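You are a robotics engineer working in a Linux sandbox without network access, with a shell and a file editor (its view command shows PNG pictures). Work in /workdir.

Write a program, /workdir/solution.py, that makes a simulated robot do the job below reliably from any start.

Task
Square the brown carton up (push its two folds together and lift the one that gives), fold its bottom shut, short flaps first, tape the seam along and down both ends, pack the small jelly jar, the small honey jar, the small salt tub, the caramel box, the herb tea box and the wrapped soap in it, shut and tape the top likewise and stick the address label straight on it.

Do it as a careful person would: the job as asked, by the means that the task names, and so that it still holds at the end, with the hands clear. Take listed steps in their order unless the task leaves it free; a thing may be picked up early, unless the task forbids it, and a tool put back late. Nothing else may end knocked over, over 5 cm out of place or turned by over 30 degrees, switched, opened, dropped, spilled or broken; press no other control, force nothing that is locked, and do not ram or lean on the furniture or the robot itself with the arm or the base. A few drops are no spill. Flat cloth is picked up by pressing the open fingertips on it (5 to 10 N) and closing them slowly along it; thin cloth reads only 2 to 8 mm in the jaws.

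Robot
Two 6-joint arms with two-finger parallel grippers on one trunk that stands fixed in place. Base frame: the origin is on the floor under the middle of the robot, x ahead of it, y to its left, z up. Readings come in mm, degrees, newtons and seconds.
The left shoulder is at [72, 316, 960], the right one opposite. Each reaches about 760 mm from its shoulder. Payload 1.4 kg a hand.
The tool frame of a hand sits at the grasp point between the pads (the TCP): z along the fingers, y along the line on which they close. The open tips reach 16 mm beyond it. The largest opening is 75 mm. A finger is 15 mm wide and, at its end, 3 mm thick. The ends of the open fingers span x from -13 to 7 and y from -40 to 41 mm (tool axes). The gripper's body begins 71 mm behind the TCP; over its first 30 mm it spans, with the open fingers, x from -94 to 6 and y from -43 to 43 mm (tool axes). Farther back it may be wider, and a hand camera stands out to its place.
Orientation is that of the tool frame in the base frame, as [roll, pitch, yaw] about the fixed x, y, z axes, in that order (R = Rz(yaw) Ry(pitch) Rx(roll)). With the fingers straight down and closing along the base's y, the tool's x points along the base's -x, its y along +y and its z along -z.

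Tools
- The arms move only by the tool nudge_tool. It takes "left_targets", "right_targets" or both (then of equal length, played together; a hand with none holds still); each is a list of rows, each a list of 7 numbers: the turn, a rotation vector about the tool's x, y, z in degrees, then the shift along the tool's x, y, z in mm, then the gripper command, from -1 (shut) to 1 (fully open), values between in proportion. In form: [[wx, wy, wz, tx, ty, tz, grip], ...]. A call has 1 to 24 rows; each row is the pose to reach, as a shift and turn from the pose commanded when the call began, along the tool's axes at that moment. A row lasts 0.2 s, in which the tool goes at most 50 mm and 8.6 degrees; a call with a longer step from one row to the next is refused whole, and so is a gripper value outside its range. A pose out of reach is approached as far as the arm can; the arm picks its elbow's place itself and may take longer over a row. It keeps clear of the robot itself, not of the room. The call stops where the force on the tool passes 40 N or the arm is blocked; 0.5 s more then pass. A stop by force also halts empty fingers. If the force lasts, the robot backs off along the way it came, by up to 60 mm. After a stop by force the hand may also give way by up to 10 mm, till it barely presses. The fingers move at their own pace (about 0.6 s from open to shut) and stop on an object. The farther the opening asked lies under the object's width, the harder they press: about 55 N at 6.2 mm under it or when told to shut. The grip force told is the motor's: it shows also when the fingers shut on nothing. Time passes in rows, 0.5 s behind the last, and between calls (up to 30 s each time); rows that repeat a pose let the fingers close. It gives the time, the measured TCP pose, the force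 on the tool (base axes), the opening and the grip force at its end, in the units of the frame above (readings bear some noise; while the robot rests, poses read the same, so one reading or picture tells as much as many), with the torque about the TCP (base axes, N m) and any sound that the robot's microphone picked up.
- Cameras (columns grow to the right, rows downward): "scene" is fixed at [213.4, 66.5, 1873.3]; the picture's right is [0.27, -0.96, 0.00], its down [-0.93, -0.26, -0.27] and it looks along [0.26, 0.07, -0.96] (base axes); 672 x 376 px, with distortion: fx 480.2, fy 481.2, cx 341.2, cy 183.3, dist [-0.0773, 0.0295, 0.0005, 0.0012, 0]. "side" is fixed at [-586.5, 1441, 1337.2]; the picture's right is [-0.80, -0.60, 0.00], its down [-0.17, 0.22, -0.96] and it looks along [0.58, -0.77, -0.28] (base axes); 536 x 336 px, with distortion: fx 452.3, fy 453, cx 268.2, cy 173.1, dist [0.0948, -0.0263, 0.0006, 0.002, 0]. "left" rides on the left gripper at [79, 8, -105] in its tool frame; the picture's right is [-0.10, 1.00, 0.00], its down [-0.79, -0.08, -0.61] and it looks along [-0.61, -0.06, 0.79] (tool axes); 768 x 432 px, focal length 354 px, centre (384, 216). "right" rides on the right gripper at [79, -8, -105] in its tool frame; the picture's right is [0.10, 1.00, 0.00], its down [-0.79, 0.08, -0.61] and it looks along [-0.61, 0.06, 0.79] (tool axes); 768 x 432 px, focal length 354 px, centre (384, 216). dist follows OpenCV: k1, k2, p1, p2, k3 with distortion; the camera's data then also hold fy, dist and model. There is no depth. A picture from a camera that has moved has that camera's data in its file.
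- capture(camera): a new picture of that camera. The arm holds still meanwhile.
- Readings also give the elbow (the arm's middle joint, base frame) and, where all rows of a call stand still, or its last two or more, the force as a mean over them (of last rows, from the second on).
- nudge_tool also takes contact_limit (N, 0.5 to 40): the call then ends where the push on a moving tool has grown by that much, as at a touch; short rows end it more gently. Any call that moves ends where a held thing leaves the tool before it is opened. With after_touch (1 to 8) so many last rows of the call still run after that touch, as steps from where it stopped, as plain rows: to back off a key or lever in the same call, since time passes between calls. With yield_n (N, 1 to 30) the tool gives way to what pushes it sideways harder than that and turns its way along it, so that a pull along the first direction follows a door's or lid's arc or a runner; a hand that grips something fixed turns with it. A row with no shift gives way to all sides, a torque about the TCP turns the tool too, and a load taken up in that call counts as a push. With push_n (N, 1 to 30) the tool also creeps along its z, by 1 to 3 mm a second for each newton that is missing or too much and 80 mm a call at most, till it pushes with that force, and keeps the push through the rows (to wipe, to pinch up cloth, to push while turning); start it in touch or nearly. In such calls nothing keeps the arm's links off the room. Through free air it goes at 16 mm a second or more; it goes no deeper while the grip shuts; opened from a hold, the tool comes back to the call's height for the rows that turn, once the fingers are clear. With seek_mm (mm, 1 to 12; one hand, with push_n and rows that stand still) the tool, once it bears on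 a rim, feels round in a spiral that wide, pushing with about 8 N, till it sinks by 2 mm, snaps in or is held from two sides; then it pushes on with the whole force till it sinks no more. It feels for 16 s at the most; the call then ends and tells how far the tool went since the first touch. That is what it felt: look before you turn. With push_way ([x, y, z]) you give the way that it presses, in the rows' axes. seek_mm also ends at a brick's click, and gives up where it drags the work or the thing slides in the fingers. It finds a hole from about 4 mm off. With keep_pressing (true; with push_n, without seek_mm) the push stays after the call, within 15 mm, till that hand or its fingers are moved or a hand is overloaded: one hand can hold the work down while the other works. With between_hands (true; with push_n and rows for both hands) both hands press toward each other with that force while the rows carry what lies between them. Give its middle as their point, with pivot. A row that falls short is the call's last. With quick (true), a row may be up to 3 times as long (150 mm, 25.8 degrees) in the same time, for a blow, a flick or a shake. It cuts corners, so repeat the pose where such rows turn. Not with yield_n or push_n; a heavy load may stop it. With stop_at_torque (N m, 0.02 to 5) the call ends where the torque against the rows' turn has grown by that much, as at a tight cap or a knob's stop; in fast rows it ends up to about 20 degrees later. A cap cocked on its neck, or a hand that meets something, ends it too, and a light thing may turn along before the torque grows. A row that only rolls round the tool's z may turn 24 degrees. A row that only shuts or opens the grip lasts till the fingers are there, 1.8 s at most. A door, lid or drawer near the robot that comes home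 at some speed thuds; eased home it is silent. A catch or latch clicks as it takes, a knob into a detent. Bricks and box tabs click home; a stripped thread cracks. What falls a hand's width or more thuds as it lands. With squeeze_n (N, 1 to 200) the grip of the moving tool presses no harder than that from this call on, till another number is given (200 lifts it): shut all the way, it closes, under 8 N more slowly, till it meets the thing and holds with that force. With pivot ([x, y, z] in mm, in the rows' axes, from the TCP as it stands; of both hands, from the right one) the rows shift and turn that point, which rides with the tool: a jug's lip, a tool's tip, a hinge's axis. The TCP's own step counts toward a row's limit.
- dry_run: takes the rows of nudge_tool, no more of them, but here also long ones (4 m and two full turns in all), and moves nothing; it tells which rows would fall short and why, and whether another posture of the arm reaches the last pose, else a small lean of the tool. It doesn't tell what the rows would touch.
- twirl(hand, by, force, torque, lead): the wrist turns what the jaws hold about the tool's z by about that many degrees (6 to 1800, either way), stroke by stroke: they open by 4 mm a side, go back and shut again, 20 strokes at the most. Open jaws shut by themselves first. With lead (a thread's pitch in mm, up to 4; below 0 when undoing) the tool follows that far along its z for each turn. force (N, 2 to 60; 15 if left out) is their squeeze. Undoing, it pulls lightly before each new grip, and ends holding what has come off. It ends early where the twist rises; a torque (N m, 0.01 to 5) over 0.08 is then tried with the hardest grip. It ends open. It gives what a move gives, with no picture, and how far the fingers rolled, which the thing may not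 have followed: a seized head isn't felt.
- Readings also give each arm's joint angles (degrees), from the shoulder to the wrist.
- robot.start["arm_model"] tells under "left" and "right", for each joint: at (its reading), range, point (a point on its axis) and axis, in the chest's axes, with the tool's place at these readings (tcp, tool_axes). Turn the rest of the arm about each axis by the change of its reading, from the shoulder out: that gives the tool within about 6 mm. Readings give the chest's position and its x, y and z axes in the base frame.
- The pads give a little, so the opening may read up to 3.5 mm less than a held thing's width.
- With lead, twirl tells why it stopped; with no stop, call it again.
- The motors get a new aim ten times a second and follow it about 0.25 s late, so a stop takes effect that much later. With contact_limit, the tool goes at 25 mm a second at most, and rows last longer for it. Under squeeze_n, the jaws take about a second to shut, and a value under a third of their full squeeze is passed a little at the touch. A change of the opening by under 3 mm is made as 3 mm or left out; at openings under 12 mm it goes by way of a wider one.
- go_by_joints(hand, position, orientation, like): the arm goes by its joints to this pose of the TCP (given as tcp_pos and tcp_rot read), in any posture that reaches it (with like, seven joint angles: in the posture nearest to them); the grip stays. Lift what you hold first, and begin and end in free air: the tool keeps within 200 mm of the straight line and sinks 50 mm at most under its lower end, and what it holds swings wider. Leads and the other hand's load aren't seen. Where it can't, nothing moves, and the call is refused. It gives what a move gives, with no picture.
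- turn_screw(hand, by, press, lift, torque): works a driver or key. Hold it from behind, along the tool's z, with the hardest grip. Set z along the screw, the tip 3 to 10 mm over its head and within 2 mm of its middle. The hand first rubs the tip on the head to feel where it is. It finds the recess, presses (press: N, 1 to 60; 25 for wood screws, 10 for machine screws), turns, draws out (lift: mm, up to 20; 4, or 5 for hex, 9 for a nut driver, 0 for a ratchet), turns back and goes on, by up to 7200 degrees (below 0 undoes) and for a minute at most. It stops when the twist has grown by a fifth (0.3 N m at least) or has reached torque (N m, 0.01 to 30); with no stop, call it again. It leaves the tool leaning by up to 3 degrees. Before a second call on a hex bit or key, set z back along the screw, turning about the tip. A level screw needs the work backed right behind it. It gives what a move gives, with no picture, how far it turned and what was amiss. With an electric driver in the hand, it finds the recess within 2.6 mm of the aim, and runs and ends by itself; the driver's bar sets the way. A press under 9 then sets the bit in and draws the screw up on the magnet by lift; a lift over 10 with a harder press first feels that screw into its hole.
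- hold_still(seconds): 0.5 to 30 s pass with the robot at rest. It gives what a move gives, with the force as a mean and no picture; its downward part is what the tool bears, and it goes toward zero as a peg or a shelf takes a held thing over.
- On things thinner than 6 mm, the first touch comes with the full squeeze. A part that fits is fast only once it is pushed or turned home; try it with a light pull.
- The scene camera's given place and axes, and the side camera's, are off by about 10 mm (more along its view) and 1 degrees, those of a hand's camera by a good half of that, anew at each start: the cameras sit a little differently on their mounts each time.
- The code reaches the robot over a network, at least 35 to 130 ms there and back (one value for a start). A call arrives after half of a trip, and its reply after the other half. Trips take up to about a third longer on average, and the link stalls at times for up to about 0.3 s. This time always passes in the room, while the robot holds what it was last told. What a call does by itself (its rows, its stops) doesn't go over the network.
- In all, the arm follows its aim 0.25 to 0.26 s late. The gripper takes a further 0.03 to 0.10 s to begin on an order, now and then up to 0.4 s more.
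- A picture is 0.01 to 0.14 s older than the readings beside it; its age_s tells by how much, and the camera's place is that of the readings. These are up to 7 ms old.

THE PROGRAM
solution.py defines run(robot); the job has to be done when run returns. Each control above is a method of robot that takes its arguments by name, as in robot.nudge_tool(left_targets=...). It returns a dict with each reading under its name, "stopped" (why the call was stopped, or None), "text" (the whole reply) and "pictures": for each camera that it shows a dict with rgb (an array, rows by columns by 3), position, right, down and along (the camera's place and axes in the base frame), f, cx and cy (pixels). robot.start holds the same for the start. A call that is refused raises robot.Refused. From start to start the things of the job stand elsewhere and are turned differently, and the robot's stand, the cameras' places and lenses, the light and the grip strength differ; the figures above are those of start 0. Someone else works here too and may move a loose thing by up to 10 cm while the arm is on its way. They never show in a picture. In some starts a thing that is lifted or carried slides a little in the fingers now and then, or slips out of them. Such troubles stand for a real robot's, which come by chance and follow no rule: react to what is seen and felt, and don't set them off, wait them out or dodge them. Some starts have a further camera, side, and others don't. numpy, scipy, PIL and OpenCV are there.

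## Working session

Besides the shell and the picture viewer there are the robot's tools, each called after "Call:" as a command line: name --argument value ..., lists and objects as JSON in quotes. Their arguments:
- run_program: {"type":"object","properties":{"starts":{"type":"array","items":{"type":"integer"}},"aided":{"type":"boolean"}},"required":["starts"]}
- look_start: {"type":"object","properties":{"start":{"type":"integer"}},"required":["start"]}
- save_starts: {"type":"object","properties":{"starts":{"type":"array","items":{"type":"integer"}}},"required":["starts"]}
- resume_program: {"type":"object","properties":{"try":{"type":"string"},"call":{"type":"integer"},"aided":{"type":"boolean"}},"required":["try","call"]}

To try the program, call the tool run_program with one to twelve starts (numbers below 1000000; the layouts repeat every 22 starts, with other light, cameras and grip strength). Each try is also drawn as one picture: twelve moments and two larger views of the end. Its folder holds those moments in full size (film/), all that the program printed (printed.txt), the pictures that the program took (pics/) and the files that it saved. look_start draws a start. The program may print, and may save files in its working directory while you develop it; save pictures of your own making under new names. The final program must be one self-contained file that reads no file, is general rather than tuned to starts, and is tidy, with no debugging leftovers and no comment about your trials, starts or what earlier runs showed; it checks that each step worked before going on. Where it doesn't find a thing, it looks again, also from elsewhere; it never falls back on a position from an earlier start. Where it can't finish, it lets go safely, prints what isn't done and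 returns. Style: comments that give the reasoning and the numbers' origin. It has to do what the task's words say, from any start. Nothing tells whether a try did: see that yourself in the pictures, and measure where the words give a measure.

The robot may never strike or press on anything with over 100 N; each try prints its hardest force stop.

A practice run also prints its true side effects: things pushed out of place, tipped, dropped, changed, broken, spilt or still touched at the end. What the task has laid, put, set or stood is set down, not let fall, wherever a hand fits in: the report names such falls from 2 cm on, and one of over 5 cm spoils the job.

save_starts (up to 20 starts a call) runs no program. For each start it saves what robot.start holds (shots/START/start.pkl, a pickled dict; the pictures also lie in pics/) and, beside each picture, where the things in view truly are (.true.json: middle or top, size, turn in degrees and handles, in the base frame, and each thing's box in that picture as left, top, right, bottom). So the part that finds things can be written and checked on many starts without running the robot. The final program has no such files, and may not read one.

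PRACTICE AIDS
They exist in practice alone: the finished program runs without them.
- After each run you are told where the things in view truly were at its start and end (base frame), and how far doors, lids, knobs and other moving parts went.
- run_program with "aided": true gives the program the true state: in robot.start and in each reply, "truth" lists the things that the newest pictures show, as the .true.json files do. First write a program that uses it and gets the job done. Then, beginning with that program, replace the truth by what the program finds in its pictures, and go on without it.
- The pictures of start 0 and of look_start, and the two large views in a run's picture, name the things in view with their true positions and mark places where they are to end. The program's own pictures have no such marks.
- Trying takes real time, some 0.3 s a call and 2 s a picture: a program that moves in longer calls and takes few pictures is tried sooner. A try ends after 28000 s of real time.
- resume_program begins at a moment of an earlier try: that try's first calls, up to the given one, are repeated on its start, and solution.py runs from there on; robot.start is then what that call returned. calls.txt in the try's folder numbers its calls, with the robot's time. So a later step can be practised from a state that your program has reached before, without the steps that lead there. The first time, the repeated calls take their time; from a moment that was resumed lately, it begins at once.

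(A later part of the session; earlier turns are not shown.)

```bash
cd /workdir && cat src/a_geom.py src/b_arm.py
```

```text
import re

import cv2
import numpy as np
from scipy.spatial.transform import Rotation

# =====================================================================================
# Geometry. Lengths are in mm, angles in degrees, forces in N, all in the base frame.
# =====================================================================================
X, Y, Z = np.eye(3)
LEVEL = np.array([1.0, 1.0, 0.0])
TABLE = 720.0  # height of the packing table


class Failed(Exception):
    """A step could not be done or did not take."""


def V(*a):
    return np.array(a, float)


def norm(v):
    return np.linalg.norm(v, axis=-1)


def unit(v):
    return np.asarray(v, float) / norm(v)[..., None]


def cosd(a):
    return np.cos(np.radians(a))


def sind(a):
    return np.sin(np.radians(a))


def wrap(a, period=360):
    return (a + period / 2) % period - period / 2


def heading(v):
    return np.degrees(np.arctan2(v[..., 1], v[..., 0]))


def toward(az):
    return np.stack([cosd(az), sind(az), 0 * np.asarray(az, float)], -1)


def rv(x):
    return Rotation.from_rotvec(np.radians(x)).as_matrix()


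def rot(axis, deg):
    return rv(unit(axis) * deg)


def rotvec(R):
    return np.degrees(Rotation.from_matrix(R).as_rotvec())


def frame(z, y):
    """Tool axes with the fingers along z, closing as nearly along y as can be."""
    z = unit(z)
    y = unit(y - z * (y @ z))
    return np.c_[np.cross(y, z), y, z]


def tool(fwd=0, side=0, spin=0, yaw=0):
    """Fingers down, spun about themselves, then tips leant left, then ahead, then all yawed."""
    return rot(Z, yaw) @ rot(Y, -fwd) @ rot(X, side) @ rot(Z, spin) @ frame(-Z, Y)


def leaning(tilt, az, camera):
    """Fingers `tilt` off the vertical with their tips toward heading az, the camera toward the other heading."""
    z = toward(az) * sind(tilt) - Z * cosd(tilt)
    return frame(z, np.cross(z, toward(camera) + Z * (toward(camera) @ z) / cosd(tilt)))


def block(middle, half, axes=np.eye(3)):
    return np.asarray(middle, float), np.asarray(half, float), axes


def block_distance(points, box):
    d = abs((points - box[0]) @ box[2]) - box[1]
    return norm(np.maximum(d, 0)) + np.minimum(d.max(-1), 0)


def distance(points, blocks):
    return np.min([block_distance(points, box) for box in blocks], 0)


def corners(box):
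    signs = np.array([(i, j, k) for i in (-1, 1) for j in (-1, 1) for k in (-1, 1)])
    return box[0] + (signs * box[1]) @ box[2].T


def drum(middle, radius, z0, z1):
    ring = toward(np.arange(0, 360, 18)) * radius + middle * LEVEL
    return np.r_[ring + Z * z0, ring + Z * z1]


# =====================================================================================
# The arms. Link lengths and joint ranges are those of robot.start["arm_model"].
# `side` is -1 for the left arm and +1 for the right one, which is its mirror image.
# =====================================================================================
SHOULDER, UPPER, FORE, WRIST, FORE_BEND = 20.0, 264.0, 252.2, 74.0, 13.77
TCP = V(44, 0, 166.3)  # from the wrist's centre, in tool axes
Q_LO, Q_HI = V(-148, -88, 2, -88, 2, -118), V(173, 118, 175, 88, 178, 118)
TIP = V(-3, 0, 16)  # the end of the shut fingers


def base(side):
    return V(60, -300 * side, 960)


def forward(side, q):
    """TCP, tool axes and the skeleton for joint angles q[..., 6]."""
    u = toward(side * q[..., 0])
    n = np.cross(Z, u)

    def ray(elevation):
        return cosd(elevation)[..., None] * u + sind(elevation)[..., None] * Z

    e = 90 - q[..., 1]
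    S = base(side) + SHOULDER * u
    E = S + UPPER * ray(e)
    P = E + FORE * ray(e - q[..., 2] + FORE_BEND)
    d = ray(e - q[..., 2] - q[..., 3])
    W = P + WRIST * d
    x5 = np.cross(n, d)
    a5, a6 = side * (q[..., 4:5] - 90), side * q[..., 5:6]
    y5, z = n * cosd(a5) + d * sind(a5), d * cosd(a5) - n * sind(a5)
    R = np.stack([x5 * cosd(a6) + y5 * sind(a6), y5 * cosd(a6) - x5 * sind(a6), z], -1)
    return W + R @ TCP, R, (S, E, P, W, n, x5)


def inverse(side, p, R):
    """Joint angles (elbow up) and their margin to the nearest limit, below 0 if out of reach."""
    def dot(a, b):
        return (a * b).sum(-1)

    w = p - R @ TCP - base(side)
    az = heading(w)
    u = toward(az)
    n, z = np.cross(Z, u), R[..., 2]
    e = np.degrees(np.arctan2(z[..., 2], dot(z, u)))
    e = np.where(e > 90, e - 360, e)
    d = cosd(e)[..., None] * u + sind(e)[..., None] * Z
    x5 = np.cross(n, d)
    a5 = np.degrees(np.arctan2(-dot(n, z), dot(d, z)))
    a6 = np.degrees(np.arctan2(-dot(x5, R[..., 1]), dot(x5, R[..., 0])))
    r, h = dot(w, u) - SHOULDER - WRIST * cosd(e), w[..., 2] - WRIST * sind(e)
    span = np.hypot(r, h)
    bend = np.degrees(np.arccos(np.clip((span ** 2 - UPPER ** 2 - FORE ** 2) / (2 * UPPER * FORE), -1, 1)))
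    e1 = np.degrees(np.arctan2(h, r) + np.arctan2(FORE * sind(bend), UPPER + FORE * cosd(bend)))
    q = np.stack([side * az, 90 - e1, bend + FORE_BEND, wrap(e1 - bend - FORE_BEND - e),
                  90 + side * a5, side * a6], -1)
    # A nearly straight elbow may flip over, so the last 20 degrees count as out of reach.
    elbow = bend - 20 - np.maximum(0, span - UPPER - FORE)
    return q, np.minimum(np.minimum(q - Q_LO, Q_HI - q).min(-1), elbow)


def joint_axes(side, q):
    p, R, (S, E, P, W, n, x5) = forward(side, q)
    return np.array([side * Z, n, n, n, side * x5, side * R[:, 2]]), np.array([base(side), S, E, P, W, W]), p, R


def lever(side, q, point):
    """Joint torques (N m) per newton at a point given in tool axes: 6 x 3."""
    axes, origins, p, R = joint_axes(side, q)
    return np.cross(axes, (p + R @ point - origins) / 1000)


def own_weight(side, q):
    """Joint torques from the links' weight. The masses are rough: only the pattern matters."""
    axes, o, _, R = joint_axes(side, q)
    torque = np.zeros(6)
    for kg, middle, k in ((1.2, (o[1] + o[2]) / 2, 2), (1.0, (o[2] + o[3]) / 2, 3),
                          (0.5, (o[3] + o[4]) / 2, 4), (0.8, o[4] + R @ V(10, 0, 60), 6)):
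        torque[:k] += np.cross(axes[:k], (middle - o[:k]) / 1000) @ (-9.81 * kg * Z)
    return torque


FINGER_ENDS = [0, 1, 2, 9, 10, 11]  # the balls of hand_balls that are meant to touch things
HAND_BALLS = 24


def hand_balls(side, gap):
    """Balls (x, y, z, radius) that cover the fingers, their flared roots, the body and the camera."""
    g, balls = gap / 2, []
    for k in (1, -1):
        balls += [(-3, k * (g + 2), 10, 5), (-5, k * (g + 4), -3, 8), (-8, k * (g + 7), -20, 12),
                  (-25, k * (g + 8), -35, 13), (-8, k * (g + 12), -47, 15), (-42, k * (g + 12), -54, 15),
                  (-76, k * (g + 12), -56, 15), (-14, k * 25, -72, 20), (-74, k * 25, -72, 20)]
    balls += [(-44, 0, -100, 32), (-44, 0, -135, 32), (-44, 0, -166, 34),
              (82, -8 * side, -108, 20), (10, 0, -135, 8), (45, 0, -128, 8)]
    return np.array(balls, float)


def arm_balls(side, q, gap, held=None):
    """Middles and radii of balls that cover the hand, the links and what the hand holds."""
    p, R, (S, E, P, W, _, x5) = forward(side, q)
    own = hand_balls(side, gap) if held is None else np.r_[hand_balls(side, gap), held]
    links = [W - 70 * x5, (W + P) / 2 - 30 * x5] + [P + (E - P) * t for t in (0, .2, .4, .6, .8, 1)] \
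        + [E + (S - E) * t for t in (.2, .4, .6)]
    middles = np.concatenate([p[..., None, :] + np.einsum('...ij,kj->...ki', R, own[:, :3]),
                              np.stack(links, -2)], -2)
    return middles, np.r_[own[:, 3], 40, 38, 38, 36, 36, 36, 42, 52, 42, 36, 36]


# =====================================================================================
# Driving the arms. The joints are springs around their command, so a push is made by
# commanding the deflection that it needs, and is felt as the deflection that is left.
# =====================================================================================
STIFFNESS = V(80, 80, 80, 10, 10, 10)  # N m per radian
STICTION = V(.25, .6, .55, .42, .42, .42)  # degrees that a joint stops short of its command
PLAY = V(.1, .07, .03, .05, .06, .06)  # degrees that a link trails its motor

# An arm's error against its readings: joint offsets, flex (degrees per N m), the shift and
# the tilt of its foot, the shift and the turn of its camera. Usual values and their spread:
OFFSET, FLEX, FOOT, TILT, CAM_SHIFT, CAM_TURN = (slice(0, 6), slice(6, 12), slice(12, 15), slice(15, 17),
                                                 slice(17, 20), slice(20, 23))
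USUAL_ERROR = np.r_[0, -.5, .5, 0, 0, 0, [.08] * 3, [.65] * 3, 0, 0, 1, 0, -.8, [0] * 6]
ERROR_SPREAD = np.r_[.8, 1, 1, 2.3, 2, 2, [.04] * 3, [.3] * 3, 3, 3, 2, .3, .3, [5] * 3, [.5] * 3]


def opening(mm):
    """The gripper command for this gap."""
    return mm / 37.5 - 1


class Arm:
    def __init__(self, bot, name):
        self.bot, self.name, self.side = bot, name, -1 if name == 'left' else 1
        self.usual, self.spread = USUAL_ERROR.copy(), ERROR_SPREAD.copy()
        self.error = self.usual.copy()
        # The readings are true to some mm with the hand upright over the middle of its work.
        self.home_q = inverse(self.side, V(450, -200 * self.side, 780), tool())[0]
        self.home_torque = own_weight(self.side, self.home_q)
        self.load = None  # the weight in hand (N) and its middle in tool axes
        self.held = None  # balls that cover the thing in hand
        self.grip, self.push, self.lag = 1.0, None, np.zeros(6)
        self.recalibrate()
        self.resync()

    @property
    def gap(self):
        return self.bot.reading[self.name + '_finger_gap']

    @property
    def pushing(self):
        return 0 * X if self.push is None else self.push[0]

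    def joints(self):
        """The motors' angles, from the pose reading, which has the finer steps."""
        r = self.bot.reading
        R = Rotation.from_euler('xyz', r[self.name + '_tcp_rot'], degrees=True).as_matrix()
        return inverse(self.side, V(*r[self.name + '_tcp_pos']), R)[0]

    def foot(self, error):
        """The tilt and the shift that take the ideal arm to the real one."""
        T = rv(np.r_[error[TILT], 0])
        bent = self.home_q + error[OFFSET] + error[FLEX] * self.home_torque
        return T, forward(self.side, self.home_q)[0] + error[FOOT] - T @ forward(self.side, bent)[0]

    def recalibrate(self):
        self.tilt, self.shift = self.foot(self.error)
        self.bias = self.error[OFFSET] + self.error[FLEX] * self.home_torque

    def resync(self):
        """After a stop, the controller's command is where the arm stands, give or take the friction."""
        q = self.joints()
        self.push, self.trim, self.lag, self.adrift = None, 0 * X, np.zeros(6), True
        self.command, self.goal, self.aim = q + self.deflection(q, None), q, self.pose()

    def burden(self, q, push):
        """Joint torques from the load in hand and from the push (force, point) being made."""
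        torque = np.zeros(6)
        if self.load:
            torque -= lever(self.side, q, self.load[1]) @ Z * self.load[0]
        if push is not None:
            torque -= lever(self.side, q, push[1]) @ push[0]
        return torque

    def deflection(self, q, push):
        return -np.degrees(self.burden(q, push) / STIFFNESS)

    def torque(self, q, push=None):
        return own_weight(self.side, q) + self.burden(q, push)

    def real(self, q, push=None):
        """The true pose at these motor angles."""
        p, R, _ = forward(self.side, q + self.error[OFFSET] + self.error[FLEX] * self.torque(q, push))
        return self.tilt @ p + self.shift, self.tilt @ R

    def pose(self):
        return self.real(self.joints() - PLAY * self.lag / STICTION, self.push)

    def at(self, point):
        p, R = self.pose()
        return p + R @ point

    def reach(self, p, R):
        """Motor angles for true poses, without the change of flex, and their margin to the limits."""
        q, margin = inverse(self.side, (p - self.shift) @ self.tilt, self.tilt.T @ R)
        q = q - self.bias
        return q, np.minimum(margin, np.minimum(q - Q_LO, Q_HI - q).min(-1))

    def motors(self, p, R, push=None):
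        q, margin = self.reach(p, R)
        return q - self.error[FLEX] * (self.torque(q, push) - self.home_torque), margin

    def reaching(self, R, *places, point=0 * X):
        """These tool axes, leant outward as little as gives the joints 6 degrees to spare at all the places."""
        axis = np.cross(places[0] - base(self.side), Z)
        return max((rot(axis, lean) @ R for lean in range(0, 50, 3)),
                   key=lambda A: min(6, *(self.reach(p - A @ point, A)[1] for p in places)))

    def balls(self, q=None, gap=None):
        q = self.goal if q is None else q
        middles, radii = arm_balls(self.side, q + self.bias, (self.grip + 1) * 37.5 if gap is None else gap, self.held)
        return middles @ self.tilt.T + self.shift, radii

    def detours(self, q):
        """q itself, and postures near it with the hand drawn up, back or out."""
        p, R, _ = forward(self.side, q)
        out = unit((p - base(self.side)) * LEVEL)
        aside = np.cross(out, Z) * self.side
        found = [q]
        for d in (Z * 50, Z * 100, Z * 170, -R[:, 2] * 50, -R[:, 2] * 100, Z * 90 - out * 70, Z * 150 - out * 120,
                  Z * 110 + aside * 110):
            x = q
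            for _ in range(4):  # damped least squares, in which a degree counts as 1.2 mm
                axes, origins, p1, R1 = joint_axes(self.side, x)
                M = np.c_[np.radians(np.cross(axes, p1 - origins)), axes * 1.2]
                x = x + np.linalg.solve(M @ M.T + 0.5 * np.eye(6), M @ np.r_[p + d - p1, rotvec(R @ R1.T) * 1.2])
                x = np.clip(x, np.maximum(Q_LO + 6, V(-180, -180, 40, -180, -180, -180)), Q_HI - 6)
            found.append(x)
        return np.array(found)

    def felt(self, point=TIP):
        """The force that the hand exerts at this point of the tool."""
        q = self.joints()
        torque = np.radians(self.command - q - self.deflection(q, None)) * STIFFNESS
        trust = 1 / (np.radians(STICTION) * STIFFNESS)
        return np.linalg.lstsq(lever(self.side, q, point) * trust[:, None], torque * trust, rcond=None)[0]

    def steer(self, way, point=TIP, most=15, rows=1, rolling=False, slack=0):
        """Rows to a waypoint as a stiff arm would go: the push is put right by what it has lacked so far.

        When rolling, that is done only across the waypoint's own push. Friction leaves errors of some mm,
        which are not worth a hard push where the arm is stiff: hence the slack, in mm per N.
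        """
        to, R, grip, force = way
        force = self.pushing - self.trim if force is None else force
        across = np.eye(3) - rolling * np.outer(force, force) / (force @ force + 1e-6)
        M = lever(self.side, self.joints(), point)
        give = 1000 * M.T @ (M / STIFFNESS[:, None]) + slack * np.eye(3)
        error = across @ (self.aim[0] + self.aim[1] @ point - self.at(point))
        push = force + across @ (self.trim + np.linalg.solve(give, error))
        push = push * min(1, most / (norm(push) + 1e-6))
        return [(*row[:4], push - force) for row in self.plan([(to, R, grip, push)], point, rows=rows)]

    def plan(self, ways, point=0 * X, step=44, turn=7.8, rows=None, by_joints=False):
        """Rows along waypoints (where `point` of the tool goes, tool axes, grip, push there).

        What a waypoint leaves out, or gives as None, stays as it was.
        """
        (p0, R0), grip, push, out = self.aim, self.grip, self.push, []
        for way in ways:
            to, R, new_grip, force = (*way, None, None, None)[:4]
            R = R0 if R is None else R
            start = p0 + R0 @ point
            to = start if to is None else to
            p, spin = to - R @ point, rotvec(R0.T @ R)
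            grip = grip if new_grip is None else new_grip
            before = 0 * X if push is None else push[0]
            push = push if force is None else (force, point if point.any() else TIP)
            (qa, _), (qb, margin) = self.motors(p0, R0), self.motors(p, R)
            if margin < -8:
                raise Failed(f'the {self.name} hand cannot reach {to.round()}')
            count = rows or max(1, int(np.ceil(max(norm(to - start) / step, norm(p - p0) / step, norm(spin) / turn,
                                                   abs(qb - qa).max() / turn * by_joints))))
            for t in np.arange(1, count + 1) / count:
                now = None if push is None else (before + (push[0] - before) * t, push[1])
                Rt = R0 @ rv(spin * t)
                q = qa + (qb - qa) * t if by_joints else self.motors(start + (to - start) * t - Rt @ point, Rt, now)[0]
                out.append((q, grip, now, (p, R), 0 * X))
            p0, R0 = p, R
        return out


class Bot:
    def __init__(self, robot):
        self.robot, self.reading = robot, robot.start
        self.left, self.right = self.arms = Arm(self, 'left'), Arm(self, 'right')
        self.scene_error, self.greys = np.zeros(6), {}
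        self.heard = ''
        # The plate that carries both shoulders; the controller refuses to come near it.
        self.room = [block((42, 0, 872), (140, 430, 38))]
        self.things = []

    def other(self, arm):
        return self.right if arm is self.left else self.left

    def call(self, name, **arguments):
        reply = getattr(self.robot, name)(**arguments)
        if 'left_tcp_pos' in reply:
            self.reading = reply
        self.heard += ' '.join(line for line in reply['text'].split('\n') if 'heard' in line)
        return reply

    def look(self, arm=None):
        """A new picture from this hand, or from the scene camera."""
        name = arm.name if arm else 'scene'
        return View(self.call('capture', camera=name)['pictures'][name], self, arm)

    def play(self, plans, **options):
        """Plays the arms' rows together. Tells whether they ran to their end."""
        count = max(map(len, plans.values()))
        commands = {}
        for arm, plan in plans.items():
            commands[arm] = []
            for q, grip, push, aim, trim in plan + plan[-1:] * (count - len(plan)):
                arm.lag = np.clip(arm.lag + q - arm.goal, -STICTION, STICTION)
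                command = np.clip(q + arm.deflection(q, push) + arm.lag * (1 + PLAY / STICTION), Q_LO + 1.5, Q_HI - 1.5)
                command[2] = max(command[2], FORE_BEND + 16)
                commands[arm].append((command, grip))
                arm.goal, arm.grip, arm.push, arm.aim, arm.trim = q, grip, push, aim, trim
        rows, last = {arm: [] for arm in plans}, {arm: arm.command for arm in plans}
        for i in range(count):
            parts = 1  # a row may go 50 mm and 8.6 degrees
            for arm in plans:
                p, R, _ = forward(arm.side, np.array([last[arm], commands[arm][i][0]]))
                parts = max(parts, int(np.ceil(max(norm(p[1] - p[0]) / 46, norm(rotvec(R[0].T @ R[1])) / 8))))
            for arm in plans:
                q, grip = commands[arm][i]
                rows[arm] += [(last[arm] + (q - last[arm]) * j / parts, grip) for j in range(1, parts + 1)]
                last[arm] = q
        return all(self.send({arm: part[i:i + 24] for arm, part in rows.items()}, options)
                   for i in range(0, len(rows[arm]), 24))

    def send(self, rows, options):
        """One call of rows (joint command, grip). Where it ends early, the arms take up from where they are."""
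        targets, paths = {}, {}
        for arm, part in rows.items():
            paths[arm] = np.array([arm.command] + [q for q, _ in part])
            p, R, _ = forward(arm.side, paths[arm])
            targets[arm.name + '_targets'] = np.c_[rotvec(R[0].T @ R[1:]), (p[1:] - p[0]) @ R[0], [g for _, g in part]].tolist()
            arm.command = paths[arm][-1]
        reply = self.call('nudge_tool', **targets, **options)
        short = {arm: re.search(r'row (\d+).*?short by ([\d.]+) mm', str(text)) for arm in rows
                 for key, text in reply.items() if key.startswith(arm.name) and 'out of reach' in key}
        if not reply['stopped'] and not short:
            return True
        last = [int(match[1]) for match in short.values() if match and not reply['stopped']]
        for arm, path in paths.items():
            arm.resync()
            if last:  # the row that fell short was the last one, and its command stays
                before, after = path[min(last) - 1:min(last) + 1]
                step = norm(forward(arm.side, after)[0] - forward(arm.side, before)[0])
                arm.command = after + (before - after) * min(1, float(short[arm][2]) / (step + 0.1) if short.get(arm) else 0)
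        return False

    def anchor(self, arm):
        """Rows are relative, and a stop leaves their origin in doubt. A move by joints is absolute and settles it."""
        p, R, _ = forward(arm.side, arm.command)
        try:
            self.call('go_by_joints', hand=arm.name, position=p.tolist(), like=list(self.reading[arm.name + '_joint angles']),
                      orientation=Rotation.from_matrix(R).as_euler('xyz', degrees=True).tolist())
            arm.adrift = False
        except self.robot.Refused:
            pass

    def move(self, arm, to=None, R=None, grip=None, force=None, **how):
        return self.play({arm: arm.plan([(to, R, grip, force)], **how)})

    def move_both(self, left, right, **how):
        """Both hands go to their waypoints in step."""
        ways = dict(zip(self.arms, (left, right)))
        how.setdefault('rows', max(len(arm.plan([way], **how)) for arm, way in ways.items()))
        return self.play({arm: arm.plan([way], **how) for arm, way in ways.items()})

    def creep(self, arm, ways, point=TIP, answer=None, **how):
        """Steers through waypoints, one call each. answer(push) gives the other arm's rows."""
        for way in ways:
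            rows = arm.steer(way, point, **how)
            self.play({arm: rows, self.other(arm): answer(rows[-1][2][0])} if answer else {arm: rows})

    def obstacles(self, *spared):
        return self.room + [b for t in self.things if t not in spared and t.x is not None for b in t.blocks()]

    def clearance(self, arm, q, gap, blocks, touching=False, other=None):
        """How near the arm comes to anything at q[..., 6]. The finger ends may be meant to touch."""
        middles, radii = arm.balls(q, gap)
        d = middles[..., 2] - TABLE
        for box in blocks:
            d = np.minimum(d, block_distance(middles, box))
        if touching:
            d[..., FINGER_ENDS] = 99
        for middle, radius in zip(*(other or self.other(arm).balls())):
            d = np.minimum(d, norm(middles - middle) - radius - 10)
        return (d - radii).min(-1)

    def rate(self, arm, tcps, Rs, gap, blocks, room=20, touching=True, other=None, weight=1):
        """Merit of hand poses [choice, step]: their clearance up to `room` mm and their margin up to 15 degrees."""
        q, margin = arm.reach(tcps, np.broadcast_to(Rs, tcps.shape + (3,)))
        merit = np.minimum(margin.min(-1), 15) - 100 * (margin.min(-1) < 2)
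        within = merit > -50
        merit[within] += weight * np.minimum(self.clearance(arm, q[within], gap, blocks, touching, other).min(-1), room)
        return merit

    def route(self, arm, to, R, grip=None, point=0 * X, spared=()):
        """Rows to a pose, by way of the two detours that keep best clear of everything (30 mm if they can)."""
        grip = arm.grip if grip is None else grip
        gap, blocks = (max(grip, arm.grip) + 1) * 37.5, self.obstacles(*spared)
        goal, margin = arm.reach(to - R @ point, R)
        if margin < -5:
            raise Failed(f'the {arm.name} hand cannot reach {to.round()}')

        def cost(qa, qb, count):
            q = qa[..., None, :] + (qb - qa)[..., None, :] * np.linspace(0, 1, count)[:, None]
            p, Rs, _ = forward(arm.side, q)
            turn = np.arccos(np.clip(((Rs[..., 1:, :, :] * Rs[..., :-1, :, :]).sum((-1, -2)) - 1) / 2, -1, 1))
            rows = np.maximum(norm(np.diff(p, axis=-2)) / 44, np.degrees(turn) / 7.8).sum(-1)
            near = np.maximum(0, 30 - self.clearance(arm, q, gap, blocks))
            return rows * (1 + (near ** 2 / 60 + 3 * np.maximum(0, near - 24)).mean(-1)) + 0.3 * (rows > 0.01)

        outs, ins = arm.detours(arm.reach(*arm.aim)[0]), arm.detours(goal)
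        total = cost(outs[0], outs, 5)[:, None] + cost(outs[:, None], ins[None], 12) + cost(ins, goal, 5)
        i, j = np.unravel_index(total.argmin(), total.shape)
        ways = [arm.real(q) for q in [outs[i]] * bool(i) + [ins[j]] * bool(j)] + [(to - R @ point, R)]
        return arm.plan([(*way, grip, 0 * X) for way in ways], by_joints=True)

    def go(self, arm, to, R, grip=None, **how):
        """Goes to a pose in free air."""
        for _ in range(3):
            if self.play({arm: self.route(arm, to, R, grip, **how)}):
                if arm.adrift:
                    self.anchor(arm)
                return
        raise Failed(f'the {arm.name} arm was stopped on its way')
```

```bash
cd /workdir && cat src/d_things.py src/e_survey.py src/f_carry.py
```

```text
# =====================================================================================
# The things of the job. Sizes are measured; colour classes take
# warm = (r - b) / sum, green = (2 g - r - b) / sum and the brightness, all against the table.
# =====================================================================================
def card(warm, green, bright):
    return ramp(warm, 0.04, 0.18)


def lit_card(warm, green, bright):
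    return np.clip(warm * bright / 0.22, 0, 1.3)


def brown(warm, green, bright):
    return np.minimum(ramp(warm, 0.05, 0.11), ramp(abs(green), 0.11, 0.07))


def vivid(warm, green, bright):
    return ramp(np.hypot(warm, green), 0.03, 0.17)


def grey(warm, green, bright):
    return np.minimum(ramp(np.hypot(warm, green), 0.07, 0.035), ramp(bright, 1.7, 1.3))


def gold(warm, green, bright):
    return np.minimum(ramp(warm, 0.07, 0.13), ramp(green, 0.045, 0.085))


def amber(warm, green, bright):
    return np.minimum(ramp(warm, 0.15, 0.25), ramp(green, -0.03, 0.01))


def orange(warm, green, bright):
    return np.minimum(ramp(warm, 0.22, 0.3), ramp(abs(green + 0.07), 0.09, 0.05))


def red(warm, green, bright):
    return ramp(green, -0.12, -0.22)


def blue(warm, green, bright):
    return ramp(warm, -0.05, -0.16)


def leaf(warm, green, bright):
    return ramp(green - warm, 0.03, 0.13)


def white(warm, green, bright):
    return np.minimum(ramp(bright, 0.95, 1.65), ramp(np.hypot(warm, green), 0.13, 0.07))


def dark(warm, green, bright):
    return np.minimum(ramp(bright, 0.9, 0.7), ramp(warm, 0.0, -0.06))


LONG, SHORT, FLAP, CARD = 220.0, 150.0, 76.0, 4.0
RIM = {'a': 47.0, 'n': 50.5}  # the flaps' creases over the walls' middle: short and long flaps
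FLAPS = ('a+', 'a-', 'n+', 'n-')


class Carton(Thing):
    """x: the walls' middle (2), the long walls' heading, the walls' angle (90 is square), 4 flap angles.

    a runs along the long walls and n across them; a flap is named by the side that it hangs on.
    Lying, it rests on a long wall, with the flaps at work toward the robot; otherwise they are on top.
    """
    spread = V(25, 25, 10, 10, 6, 6, 6, 6)
    reaches, enough = (20, 14, 10, 7, 5, 3), (0.45, 60)

    def __init__(self, x, state):
        super().__init__('carton', card, np.array(x, float))
        self.state = state  # 'lying', 'on flaps' or 'upright'

    def placed(self, x):
        """The middle and the axes: along the long walls, across them, toward the flaps at work."""
        a = toward(x[2])
        if self.state == 'lying':
            return V(x[0], x[1], TABLE + CARD + SHORT / 2 * sind(x[3])), a, Z, np.cross(a, Z)
        return V(x[0], x[1], TABLE + RIM['n'] + (FLAP if self.state == 'on flaps' else CARD)), a, np.cross(Z, a), Z

    def panels(self, x):
        """Blocks for the walls, the flaps at work and the other flaps."""
        middle, a, n, w = self.placed(x)
        d = n * sind(x[3]) + a * cosd(x[3])
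        walls, flaps, lower = [], [], []
        for key, angle in zip(FLAPS, x[4:]):
            sign, rim = (1 if key[1] == '+' else -1), RIM[key[0]]
            run, length, shift = (d, SHORT, a * LONG / 2) if key[0] == 'a' else (a, LONG, d * SHORT / 2)
            out = np.cross(run, w)
            out = out * np.sign(out @ shift) * sign
            wall = middle + sign * shift + out * CARD / 2
            walls.append(block(wall, (length / 2, rim, CARD / 2), np.c_[run, w, out]))
            for group, up, t in ((flaps, w, angle), (lower, -w, 90 * (self.state == 'upright'))):
                reach, face = up * cosd(t) - out * sind(t), up * sind(t) + out * cosd(t)
                hinge = wall + up * rim - out * CARD / 2
                group.append(block(hinge + reach * FLAP / 2 + face * CARD / 2,
                                   (length / 2 - 3, FLAP / 2, CARD / 2), np.c_[run, reach, face]))
        return walls, flaps, lower

    def parts(self, x):
        return [corners(b) for group in self.panels(x) for b in group]

    def blocks(self):
        return sum(self.panels(self.x), [])

    @property
    def yaws(self):
        return self.x[2] + np.arange(-48, 49, 8)

    def probes(self):
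        walls, flaps, lower = self.panels(np.r_[0, 0, 0, self.x[3:]])
        inside = np.concatenate([corners(block(b[0], b[1] * V(.8, .7, 0), b[2]))[::2] for b in walls + lower])
        outside = np.concatenate([corners(b) for b in walls]) * V(1.35, 1.45, 0)
        if self.state == 'lying':
            outside = grid((-145, 145), (-100, 0, 100), [0])
        return [(inside - Z * TABLE, card, 1), (outside[::4 if len(outside) > 8 else 1], card, 0)]

    @property
    def top(self):
        """The middle of the face that the shut flaps make."""
        return self.placed(self.x)[0] + Z * (RIM['n'] + 2)

    def expect(self, **angles):
        """Sets flap angles, named far (a+), near (a-), left (n+) and right (n-)."""
        for name, angle in angles.items():
            self.x[4 + ('far', 'near', 'left', 'right').index(name)] = angle


class Sheet(Thing):
    """The upper faces of the flat carton. Its cut edges lie in shadow, so these give the sharper outline."""
    spread = V(40, 40, 10)
    reaches, enough = (20, 14, 8, 5, 3), (0.3, 60)
    yaws = np.arange(-150, -29, 6)

    def __init__(self, x=None):
        super().__init__('flat carton', lit_card, x)

    def parts(self, x):
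        a = toward(x[2])  # to the right; the short wall lies on the left and slopes down to its fold
        faces = []
        for u0, u1, w0, w1 in ((-185, -35, -47, 47), (-35, 185, -50.5, 50.5), (-182, -39, 47, 123),
                               (-182, -39, -123, -47), (-31, 181, 50.5, 126.5), (-31, 181, -126.5, -50.5)):
            faces.append(np.array([V(x[0], x[1], TABLE + 13 + min(u + 35, 0) * 0.035) + a * u + np.cross(Z, a) * w
                                   for u in (u0, u1) for w in (w0, w1)]))
        return faces

    def blocks(self):
        return [block(self.p + Z * 7, (185, 127, 7), rot(Z, self.x[2]))]

    def probes(self):
        inside = grid(np.linspace(-165, 165, 6), np.linspace(-108, 108, 4), [10])
        outside = np.r_[grid((-205, 205), (-90, 0, 90), [5]), grid(np.linspace(-150, 150, 4), (-147, 147), [5])]
        return [(inside, card, 1), (outside, card, 0)]


def ring(radius, z, count=8):
    return toward(np.arange(count) * 360 / count) * radius + Z * z


def local(x, points):
    """Points given in a thing's own axes (heights over the table), in the base frame."""
    return V(x[0], x[1], TABLE) + np.asarray(points, float) @ rot(Z, x[2]).T


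# Length, width and height, whether it is round, the colour of its top and that of its sides.
GOODS = {'herb tea box': (V(50, 50, 64), False, leaf, leaf), 'jelly jar': (V(52, 52, 62), True, gold, red),
         'salt tub': (V(50, 50, 60), True, brown, blue), 'caramel box': (V(52, 40, 60), False, vivid, orange),
         'honey jar': (V(52, 52, 62), True, gold, amber), 'soap': (V(54, 42, 34), False, white, None)}


class Item(Thing):
    def __init__(self, name):
        self.size, self.round, self.top, self.side = GOODS[name]
        super().__init__(name, vivid if self.side else white)
        self.weight = 1.5 if self.round else 0.7
        self.turns = (0,) if self.round else range(0, 90 if self.size[0] == self.size[1] else 180, 30)

    def solid(self, x):
        length, width, height = self.size
        if self.round:
            return local(x, np.r_[ring(width / 2, 0, 20), ring(width / 2, height - 12, 20), ring(24, height, 20)])
        return local(x, grid((-length / 2, length / 2), (-width / 2, width / 2), (0, height)))

    def parts(self, x):
        # The soap's sides are as grey as the table: only its top stands out.
        return [self.solid(x) if self.side else self.solid(x)[1::2]]

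    def bulk(self):
        return [self.solid(self.x)]

    def blocks(self):
        return [block(self.p + Z * self.size[2] / 2, self.size / 2, rot(Z, self.x[2]))]

    def probes(self):
        height = self.size[2]
        return [(ring(13, height, 6), self.top, 1), (ring(50, height), self.top, 0), (ring(60, 0), grey, 1)] \
            + [(ring(20, 12), self.side, 1)] * bool(self.side)


class Gun(Thing):
    """x: the middle of the handle and the heading from there toward the roller. It lies on its side."""
    AXIS = 29.0  # the height of its middle plane
    yaws = np.arange(0, 360, 8)

    def __init__(self, x=None):
        super().__init__('tape gun', vivid, x)

    def parts(self, x):
        handle = np.r_[grid((-55, 69), (-12, 12), (17, 43)), grid((-55, 69), (-8, 8), (13, 47))]
        return [local(x, handle), local(x, np.r_[ring(53.5, 4, 24), ring(53.5, 55, 24)] + V(132, 25, 0))]

    def bulk(self):
        return self.parts(self.x) + [local(self.x, grid((190, 247), (-46, 0), (4, 54)))]

    def blocks(self):
        return [block(local(self.x, middle), half, rot(Z, self.x[2])) for middle, half in
                (((10, 0, 29), (66, 12, 17)), ((133, 20, 29), (54, 59, 29)), ((215, -23, 29), (33, 24, 29)))]

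    def probes(self):
        return [(grid((-45, 0, 45), [0], [38]), red, 1), (ring(22, 54, 6) + V(133, 25, 0), red, 1),
                (np.r_[grid((-45, 0, 45), (-30, 30), [38]), ring(47, 54) + V(133, 25, 0)], red, 0)]


class Label(Thing):
    """x: the label's middle on its feeder, and the heading from its free end to its far end."""
    HEIGHT = 75.0
    yaws = np.arange(-60, 61, 8)

    def __init__(self):
        super().__init__('label', white)

    def parts(self, x):
        return [local(x, grid((-57, 57), (-38, 38), [self.HEIGHT]))]

    def bulk(self):
        return [corners(b) for b in self.blocks()]

    def blocks(self):
        return [block(local(self.x, (26, 0, 37.5)), (59, 60, 37.5), rot(Z, self.x[2])),
                block(local(self.x, (-40, 0, 74)), (17, 38, 1), rot(Z, self.x[2]))]

    def probes(self):
        return [(grid((-50, -15, 15, 50), (-30, 30), [self.HEIGHT]), white, 1),
                (np.r_[grid((-5, 30, 65), (-49, 49), [self.HEIGHT]), grid([70], (-25, 0, 25), [self.HEIGHT])], dark, 1)]


class Board(Thing):
    """The card of instructions, 410 x 300, which leans back by 30 degrees. x: its foot's middle and facing."""
    yaws = np.arange(-16, 17, 4)
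    LEAN = rot(Y, 30)

    def __init__(self):
        super().__init__('instruction board', brown)

    def face(self, points):
        return V(*[(0, -u, w) for u, w in points]) @ self.LEAN.T + Z * 8

    def parts(self, x):
        return [local(x, self.face([(u, w) for u in (-205, 205) for w in (0, 300)]))]

    def blocks(self):
        return [block(local(self.x, self.face([(0, 150)])[0] + X * 40), (40, 205, 150), rot(Z, self.x[2]) @ self.LEAN)]

    def probes(self):
        drawn = [(u + d, w) for u, w in ((-152, 213), (-52, 222), (48, 226), (148, 228), (-150, 128), (-52, 138),
                                         (48, 120), (-100, 32), (100, 62)) for d in (-15, 15)]
        blank = [(u, w) for u in (-105, 0, 100) for w in (130, 225)] + [(u, w) for u in (-150, -50, 50, 150)
                                                                        for w in (90, 178)] + [(0, 50), (150, 135)]
        return [(self.face(drawn), brown, 1), (self.face(blank), brown, 0)]

    def bulk(self):
        return []

    def confirm(self, views, others, pose):
        self.x = pose
        return self.score > 0.3


def locate(views, thing, others, near=None, within=130):
    """Searches the table, or the part round `near`, and fits the best match. Tells whether it is convincing."""
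    step = 10
    xs, ys = (np.arange(230, 960, step), np.arange(-650, 800, step)) if near is None else \
        (np.arange(c - within, c + within + 1, step) for c in near[:2])
    poses, score = search(views, thing.probes(), xs, ys, thing.yaws,
                          [b for o in others if o is not thing and o.x is not None for b in o.blocks()])
    before, trials = thing.x, [(False, 0, 0, thing.x)]
    for _ in range(3):
        pose, thing.score = poses[score.argmax()], score.max()
        if thing.score < 0.015 or max(trial[:2] for trial in trials) > (True, thing.enough[0] + 0.12):
            break
        for turn in thing.turns:
            thing.x = before
            trials.append((thing.confirm(views, others, pose + Z * turn), thing.support, thing.found, thing.x))
        score = score * (norm((poses - pose) * V(1, 1, 2 * (len(thing.yaws) > 1))) > 40)
    good, thing.support, thing.found, x = max(trials, key=lambda trial: trial[:2])
    thing.x = x if good else before
    return good


def find_fence(views):
    """The y at which the grey table ends on the right. A fence may stand right there."""
    ys = np.arange(-440, -800, -10.0)
    points = grid(np.arange(430, 800, 20), ys, [TABLE]).reshape(-1, len(ys), 3)
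    total, count = (a.sum(0) for a in sightings(views, grey, points))
    share = total / (count + 1)
    return ys[np.cumsum(share - 0.45).argmax()]
# =====================================================================================
# Looking round. The hands take pictures of the flat carton from very different postures:
# as it must come out at one place in all of them, they tell each arm's errors.
# =====================================================================================
# Postures of the right hand, which the left one takes mirrored: TCP, then lean ahead, lean aside, spin, yaw.
REST = (240, -330, 990, 5, 0, 0, 0)
NEAR, FAR = (310, -350, 975, -6, 0, 0, -8), (400, -320, 960, 5, 10, -35, 0)
WIDE, WIDE_FAR = (310, -500, 990, 0, 0, 0, -35), (420, -480, 980, 10, 0, -20, -20)  # the left side has no fence
SIDEWAYS, AHEAD, ROLLED = (350, -290, 935, 0, 40, 30, 0), (290, -300, 980, 40, -10, 20, 0), (340, -300, 950, 40, 20, 100, 0)
ACROSS, OVER, BEYOND = (350, -30, 910, 30, 40, -30, 0), (330, -40, 920, 20, -20, 30, 0), (490, -40, 950, 40, 10, 90, 0)
WATCH = (300, -240, 1000, 25, 0, 0, 48)  # shows the middle of the table and doesn't hide it from above
ROUND = ((WIDE, NEAR), (WIDE_FAR, FAR), (SIDEWAYS, ACROSS), (ROLLED, OVER), (ROLLED, BEYOND), (AHEAD, ROLLED),
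         (OVER, ROLLED), (BEYOND, AHEAD), (ACROSS, SIDEWAYS), (NEAR, REST))


def posture(arm, numbers):
    x, y, z, ahead, aside, spin, yaw = numbers
    return V(x, y * arm.side, z), tool(ahead, aside * arm.side, spin * arm.side, yaw * arm.side)


def rest(bot, *arms, grip=None):
    """Takes the hands out of the way of the work and of the scene camera."""
    for arm in arms or bot.arms:
        if norm(arm.aim[0] - posture(arm, REST)[0]) > 5:
            bot.go(arm, *posture(arm, REST), grip)


def look_round(bot):
    views = []
    for pair in ((REST, REST),) + ROUND:
        moved = [arm for arm, new in zip(bot.arms, pair) if norm(arm.aim[0] - posture(arm, new)[0]) > 5]
        bot.move_both(*[(*posture(arm, new), 1) for arm, new in zip(bot.arms, pair)], by_joints=True)
        views += [bot.look(arm) for arm in moved + [None] * (not views)]
    return views


def calibrate(bot, views, things, reaches):
    fit(views, things, bot.things, reaches, calibrate=True)
    for view in views:
        view.place()


def survey(bot, views):
    for arm in bot.arms:
        find_mount(arm, [v for v in views if v.arm is arm])
    for view in views:
        view.place()
    bot.carton = Sheet()
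    poses, score = search(views[:5], bot.carton.probes(), np.arange(250, 720, 12), np.arange(-350, 400, 12), Sheet.yaws)
    if score.max() < 0.25:
        raise Failed('the flat carton is not to be seen')
    bot.carton.x = poses[score.argmax()]
    bot.things = [bot.carton]
    calibrate(bot, views, bot.things, (40, 30, 20, 12))
    calibrate(bot, views, bot.things, (8, 5, 3))
    bot.board, bot.gun, bot.label, bot.items = Board(), Gun(), Label(), [Item(name) for name in GOODS]
    for thing in [bot.board, bot.gun, bot.label] + bot.items:
        locate(views, thing, bot.things)
        bot.things.append(thing)
    calibrate(bot, views, [t for t in bot.things if t is not bot.board and t.x is not None], (4, 3, 3))
    bot.fence = find_fence(views)
    bot.room.append(block((600, bot.fence - 100, 1000), (900, 100, 1000)))
    for thing in bot.things:
        if thing.x is None and thing is not bot.board:
            look_for(bot, thing, views, bot.arms)
    bot.gun_home = None
    # The table reaches at least as near to the robot as what lies on it.
    bot.edge = min(corners(bot.carton.blocks()[0])[:, 0].min() + 15, min(item.p[0] for item in bot.items) - 30)


def watch(bot, *arms):
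    """Takes the hands to where they see the work."""
    for arm in arms:
        if norm(arm.aim[0] - posture(arm, WATCH)[0]) > 5:
            bot.go(arm, *posture(arm, WATCH), 1)


def look_for(bot, thing, views, arms):
    """Searches the whole table for a thing, with more and more pictures from these arms."""
    for pair in ((WATCH, WATCH), (WIDE, NEAR), (WIDE_FAR, FAR), (SIDEWAYS, ACROSS)):
        for arm in arms:
            bot.go(arm, *posture(arm, pair[arm is bot.right]), 1)
        views = views + [bot.look(camera) for camera in (None, *arms)]
        if locate(views, thing, bot.things):
            return
    raise Failed(f'the {thing.name} is not to be seen')


def follow(bot, thing, *cameras):
    """Finds a thing afresh, as it may have been moved, and tells how far.

    A camera is an arm, or None for the scene. If the arms had to go and look for it, the answer is infinite.
    """
    before = thing.x
    views = [bot.look(camera) for camera in cameras]
    if not thing.confirm(views, bot.things, before[:3]) or thing.support < thing.enough[0] + 0.12:
        thing.x = before
        views += [bot.look(camera) for camera in (None, *bot.arms) if camera not in cameras]
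        if not locate(views, thing, bot.things, before):
            look_for(bot, thing, [], [arm for arm in cameras if arm])
            return np.inf
    return norm(thing.x[:2] - before[:2])


def hover(bot, thing, poses, grip, point=0 * X):
    """Takes hands to their poses(), which depend on where the thing is, and looks from there until it has stayed put."""
    for _ in range(4):
        for arm, pose in poses().items():
            bot.go(arm, *pose, grip, point=point)
        if follow(bot, thing, None, *poses()) < 20:
            return
    raise Failed(f'the {thing.name} does not stay in its place')
# =====================================================================================
# Carrying the goods
# =====================================================================================
PINCH = V(-3, 0, 6)  # the middle of what the pads touch in a shallow grip
DEPTH = 15.0  # how far under a thing's top that point goes


def grips(item):
    """Tool axes that close level on the item: from all sides, leaning about the closing line."""
    headings = np.arange(0, 360, 15) if item.round else item.x[2] + np.arange(0, 360, 90)
    return np.array([tool(lean, yaw=h) for h in headings for lean in (0, -10, 10, -20, 20, 30, 40, 50)])


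def rate_grips(bot, arm, item, Rs, p):
    """The merit of coming down with these tool axes on the item as it would stand at p."""
    tcps = (p + Z * (item.size[2] - DEPTH) - Rs @ PINCH)[:, None] + V(0 * Z, 65 * Z)
    merit = bot.rate(arm, tcps, Rs[:, None], 75, bot.obstacles(item), 8, False, weight=3)
    return merit + 12 * (-Rs[:, 2, 2] - 1)


def width_in(item, R):
    return item.size[1] if item.round else abs(R[:, 1] @ rot(Z, item.x[2])) @ item.size


def take(bot, arm, item, choose):
    """Picks the item up with the tool axes that choose() gives for it as it stands."""
    for _ in range(4):
        R, yaw = choose(), item.x[2]
        bot.go(arm, item.p + Z * (item.size[2] + 55), R, 1, point=PINCH)
        if follow(bot, item, arm) > 25 or not item.round and abs(wrap(item.x[2] - yaw, 90)) > 20:
            continue
        R = R if item.round else rot(Z, wrap(item.x[2] - yaw, 90)) @ R
        p, width = item.p + Z * (item.size[2] - DEPTH), width_in(item, R)
        bot.play({arm: arm.plan([(p + Z * 40, R), (p + Z * 15,), (p,)], PINCH, step=20)})
        if arm.at(PINCH)[2] < p[2] + 8:  # otherwise a finger stands on something
            # Thin cartons are spoilt by a hard grip; glass is heavier and takes more.
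            bot.play({arm: arm.plan([(None, None, -1)])}, squeeze_n=25 if item.round else 12)
            if abs(arm.gap - width + 1) < 6:
                arm.load = item.weight, PINCH + R.T @ Z * (DEPTH - item.size[2] / 2)
                arm.held, item.grasp = V((*arm.load[1], 33)), (R, item.x[2])
                bot.move(arm, p + Z * 80, point=PINCH, step=25)
                if arm.gap > width - 8:
                    bot.things.remove(item)
                    return
                arm.load = arm.held = None
        bot.play({arm: arm.plan([(None, None, 1), (p + Z * 80,)], PINCH)})
    raise Failed(f'the {item.name} could not be picked up')


def put(bot, arm, item, p, R, rise=70):
    """Sets the held item down at p with the tool at R. Tells whether it stayed in the hand that long."""
    width, grip = width_in(item, item.grasp[0]), p + Z * (item.size[2] - DEPTH)
    bot.go(arm, grip + Z * rise, R, point=PINCH)
    held = arm.gap > width - 8
    if held:
        bot.play({arm: arm.plan([(grip + Z * 15,)], PINCH, step=25) + arm.plan([(grip,)], PINCH, rows=1)})
        held = arm.gap > width - 8
    arm.load = arm.held = None
    bot.play({arm: arm.plan([(None, None, opening(min(75, width + 12)))])}, squeeze_n=200)
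    bot.move(arm, grip + Z * rise, point=PINCH, step=25)
    item.x = V(p[0], p[1], item.grasp[1] + heading(R @ item.grasp[0].T @ X))
    bot.things.append(item)
    return held


def hand_for(bot, item):
    return bot.left if item.round else bot.right


def easiest(bot, items):
    """Of these items the one that leaves the hand most room, or a neighbour that has to go first."""
    def merit(item):
        return rate_grips(bot, hand_for(bot, item), item, grips(item), item.p).max()

    best = max(items, key=merit)
    if merit(best) > 12:
        return best
    return max([item for item in bot.items if item in bot.things and norm(item.p - best.p) < 110], key=merit)


def set_aside(bot, item, zone):
    """Moves an item to a free place outside the zone where the upright hand reaches it well."""
    arm = hand_for(bot, item)
    spots = grid(np.arange(max(bot.edge + 60, 290), 620, 15), np.arange(bot.fence + 85, 660, 15), [TABLE])
    out = norm((spots - base(arm.side)) * LEVEL)
    room = distance(spots + Z * 30, bot.obstacles(item))
    merit = np.minimum(room, 85) + np.minimum(distance(spots, zone) - 40, 0) * 3 - 0.02 * norm(spots - item.p) \
        - np.maximum(out - 450, 0) * 0.5 - np.maximum(270 - out, 0)
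    spot = spots[merit.argmax()]
    turns = np.array([rot(Z, turn) for turn in range(-90, 91, 15)])

    def places(R):
        return rate_grips(bot, arm, item, turns @ R, spot) - 0.02 * abs(np.arange(-90, 91, 15))

    def choose():
        Rs = grips(item)
        merit = rate_grips(bot, arm, item, Rs, item.p)
        return Rs[max(merit.argsort()[-10:], key=lambda i: merit[i] + places(Rs[i]).max())]

    take(bot, arm, item, choose)
    put(bot, arm, item, spot, turns[places(item.grasp[0]).argmax()] @ item.grasp[0])


def clear_for(bot, arm, poses, gap=75):
    """Sets aside the goods that this arm would meet at these poses."""
    zone = [block(middle * LEVEL + Z * TABLE, (radius, radius, 99)) for pose in poses
            for middle, radius in zip(*arm.balls(arm.reach(*pose)[0], gap)) if middle[2] - radius < TABLE + 70]
    for item in bot.items:
        if zone and item in bot.things and distance(item.p, zone) < 28:
            set_aside(bot, item, zone + work_zone(bot)[2:])
```

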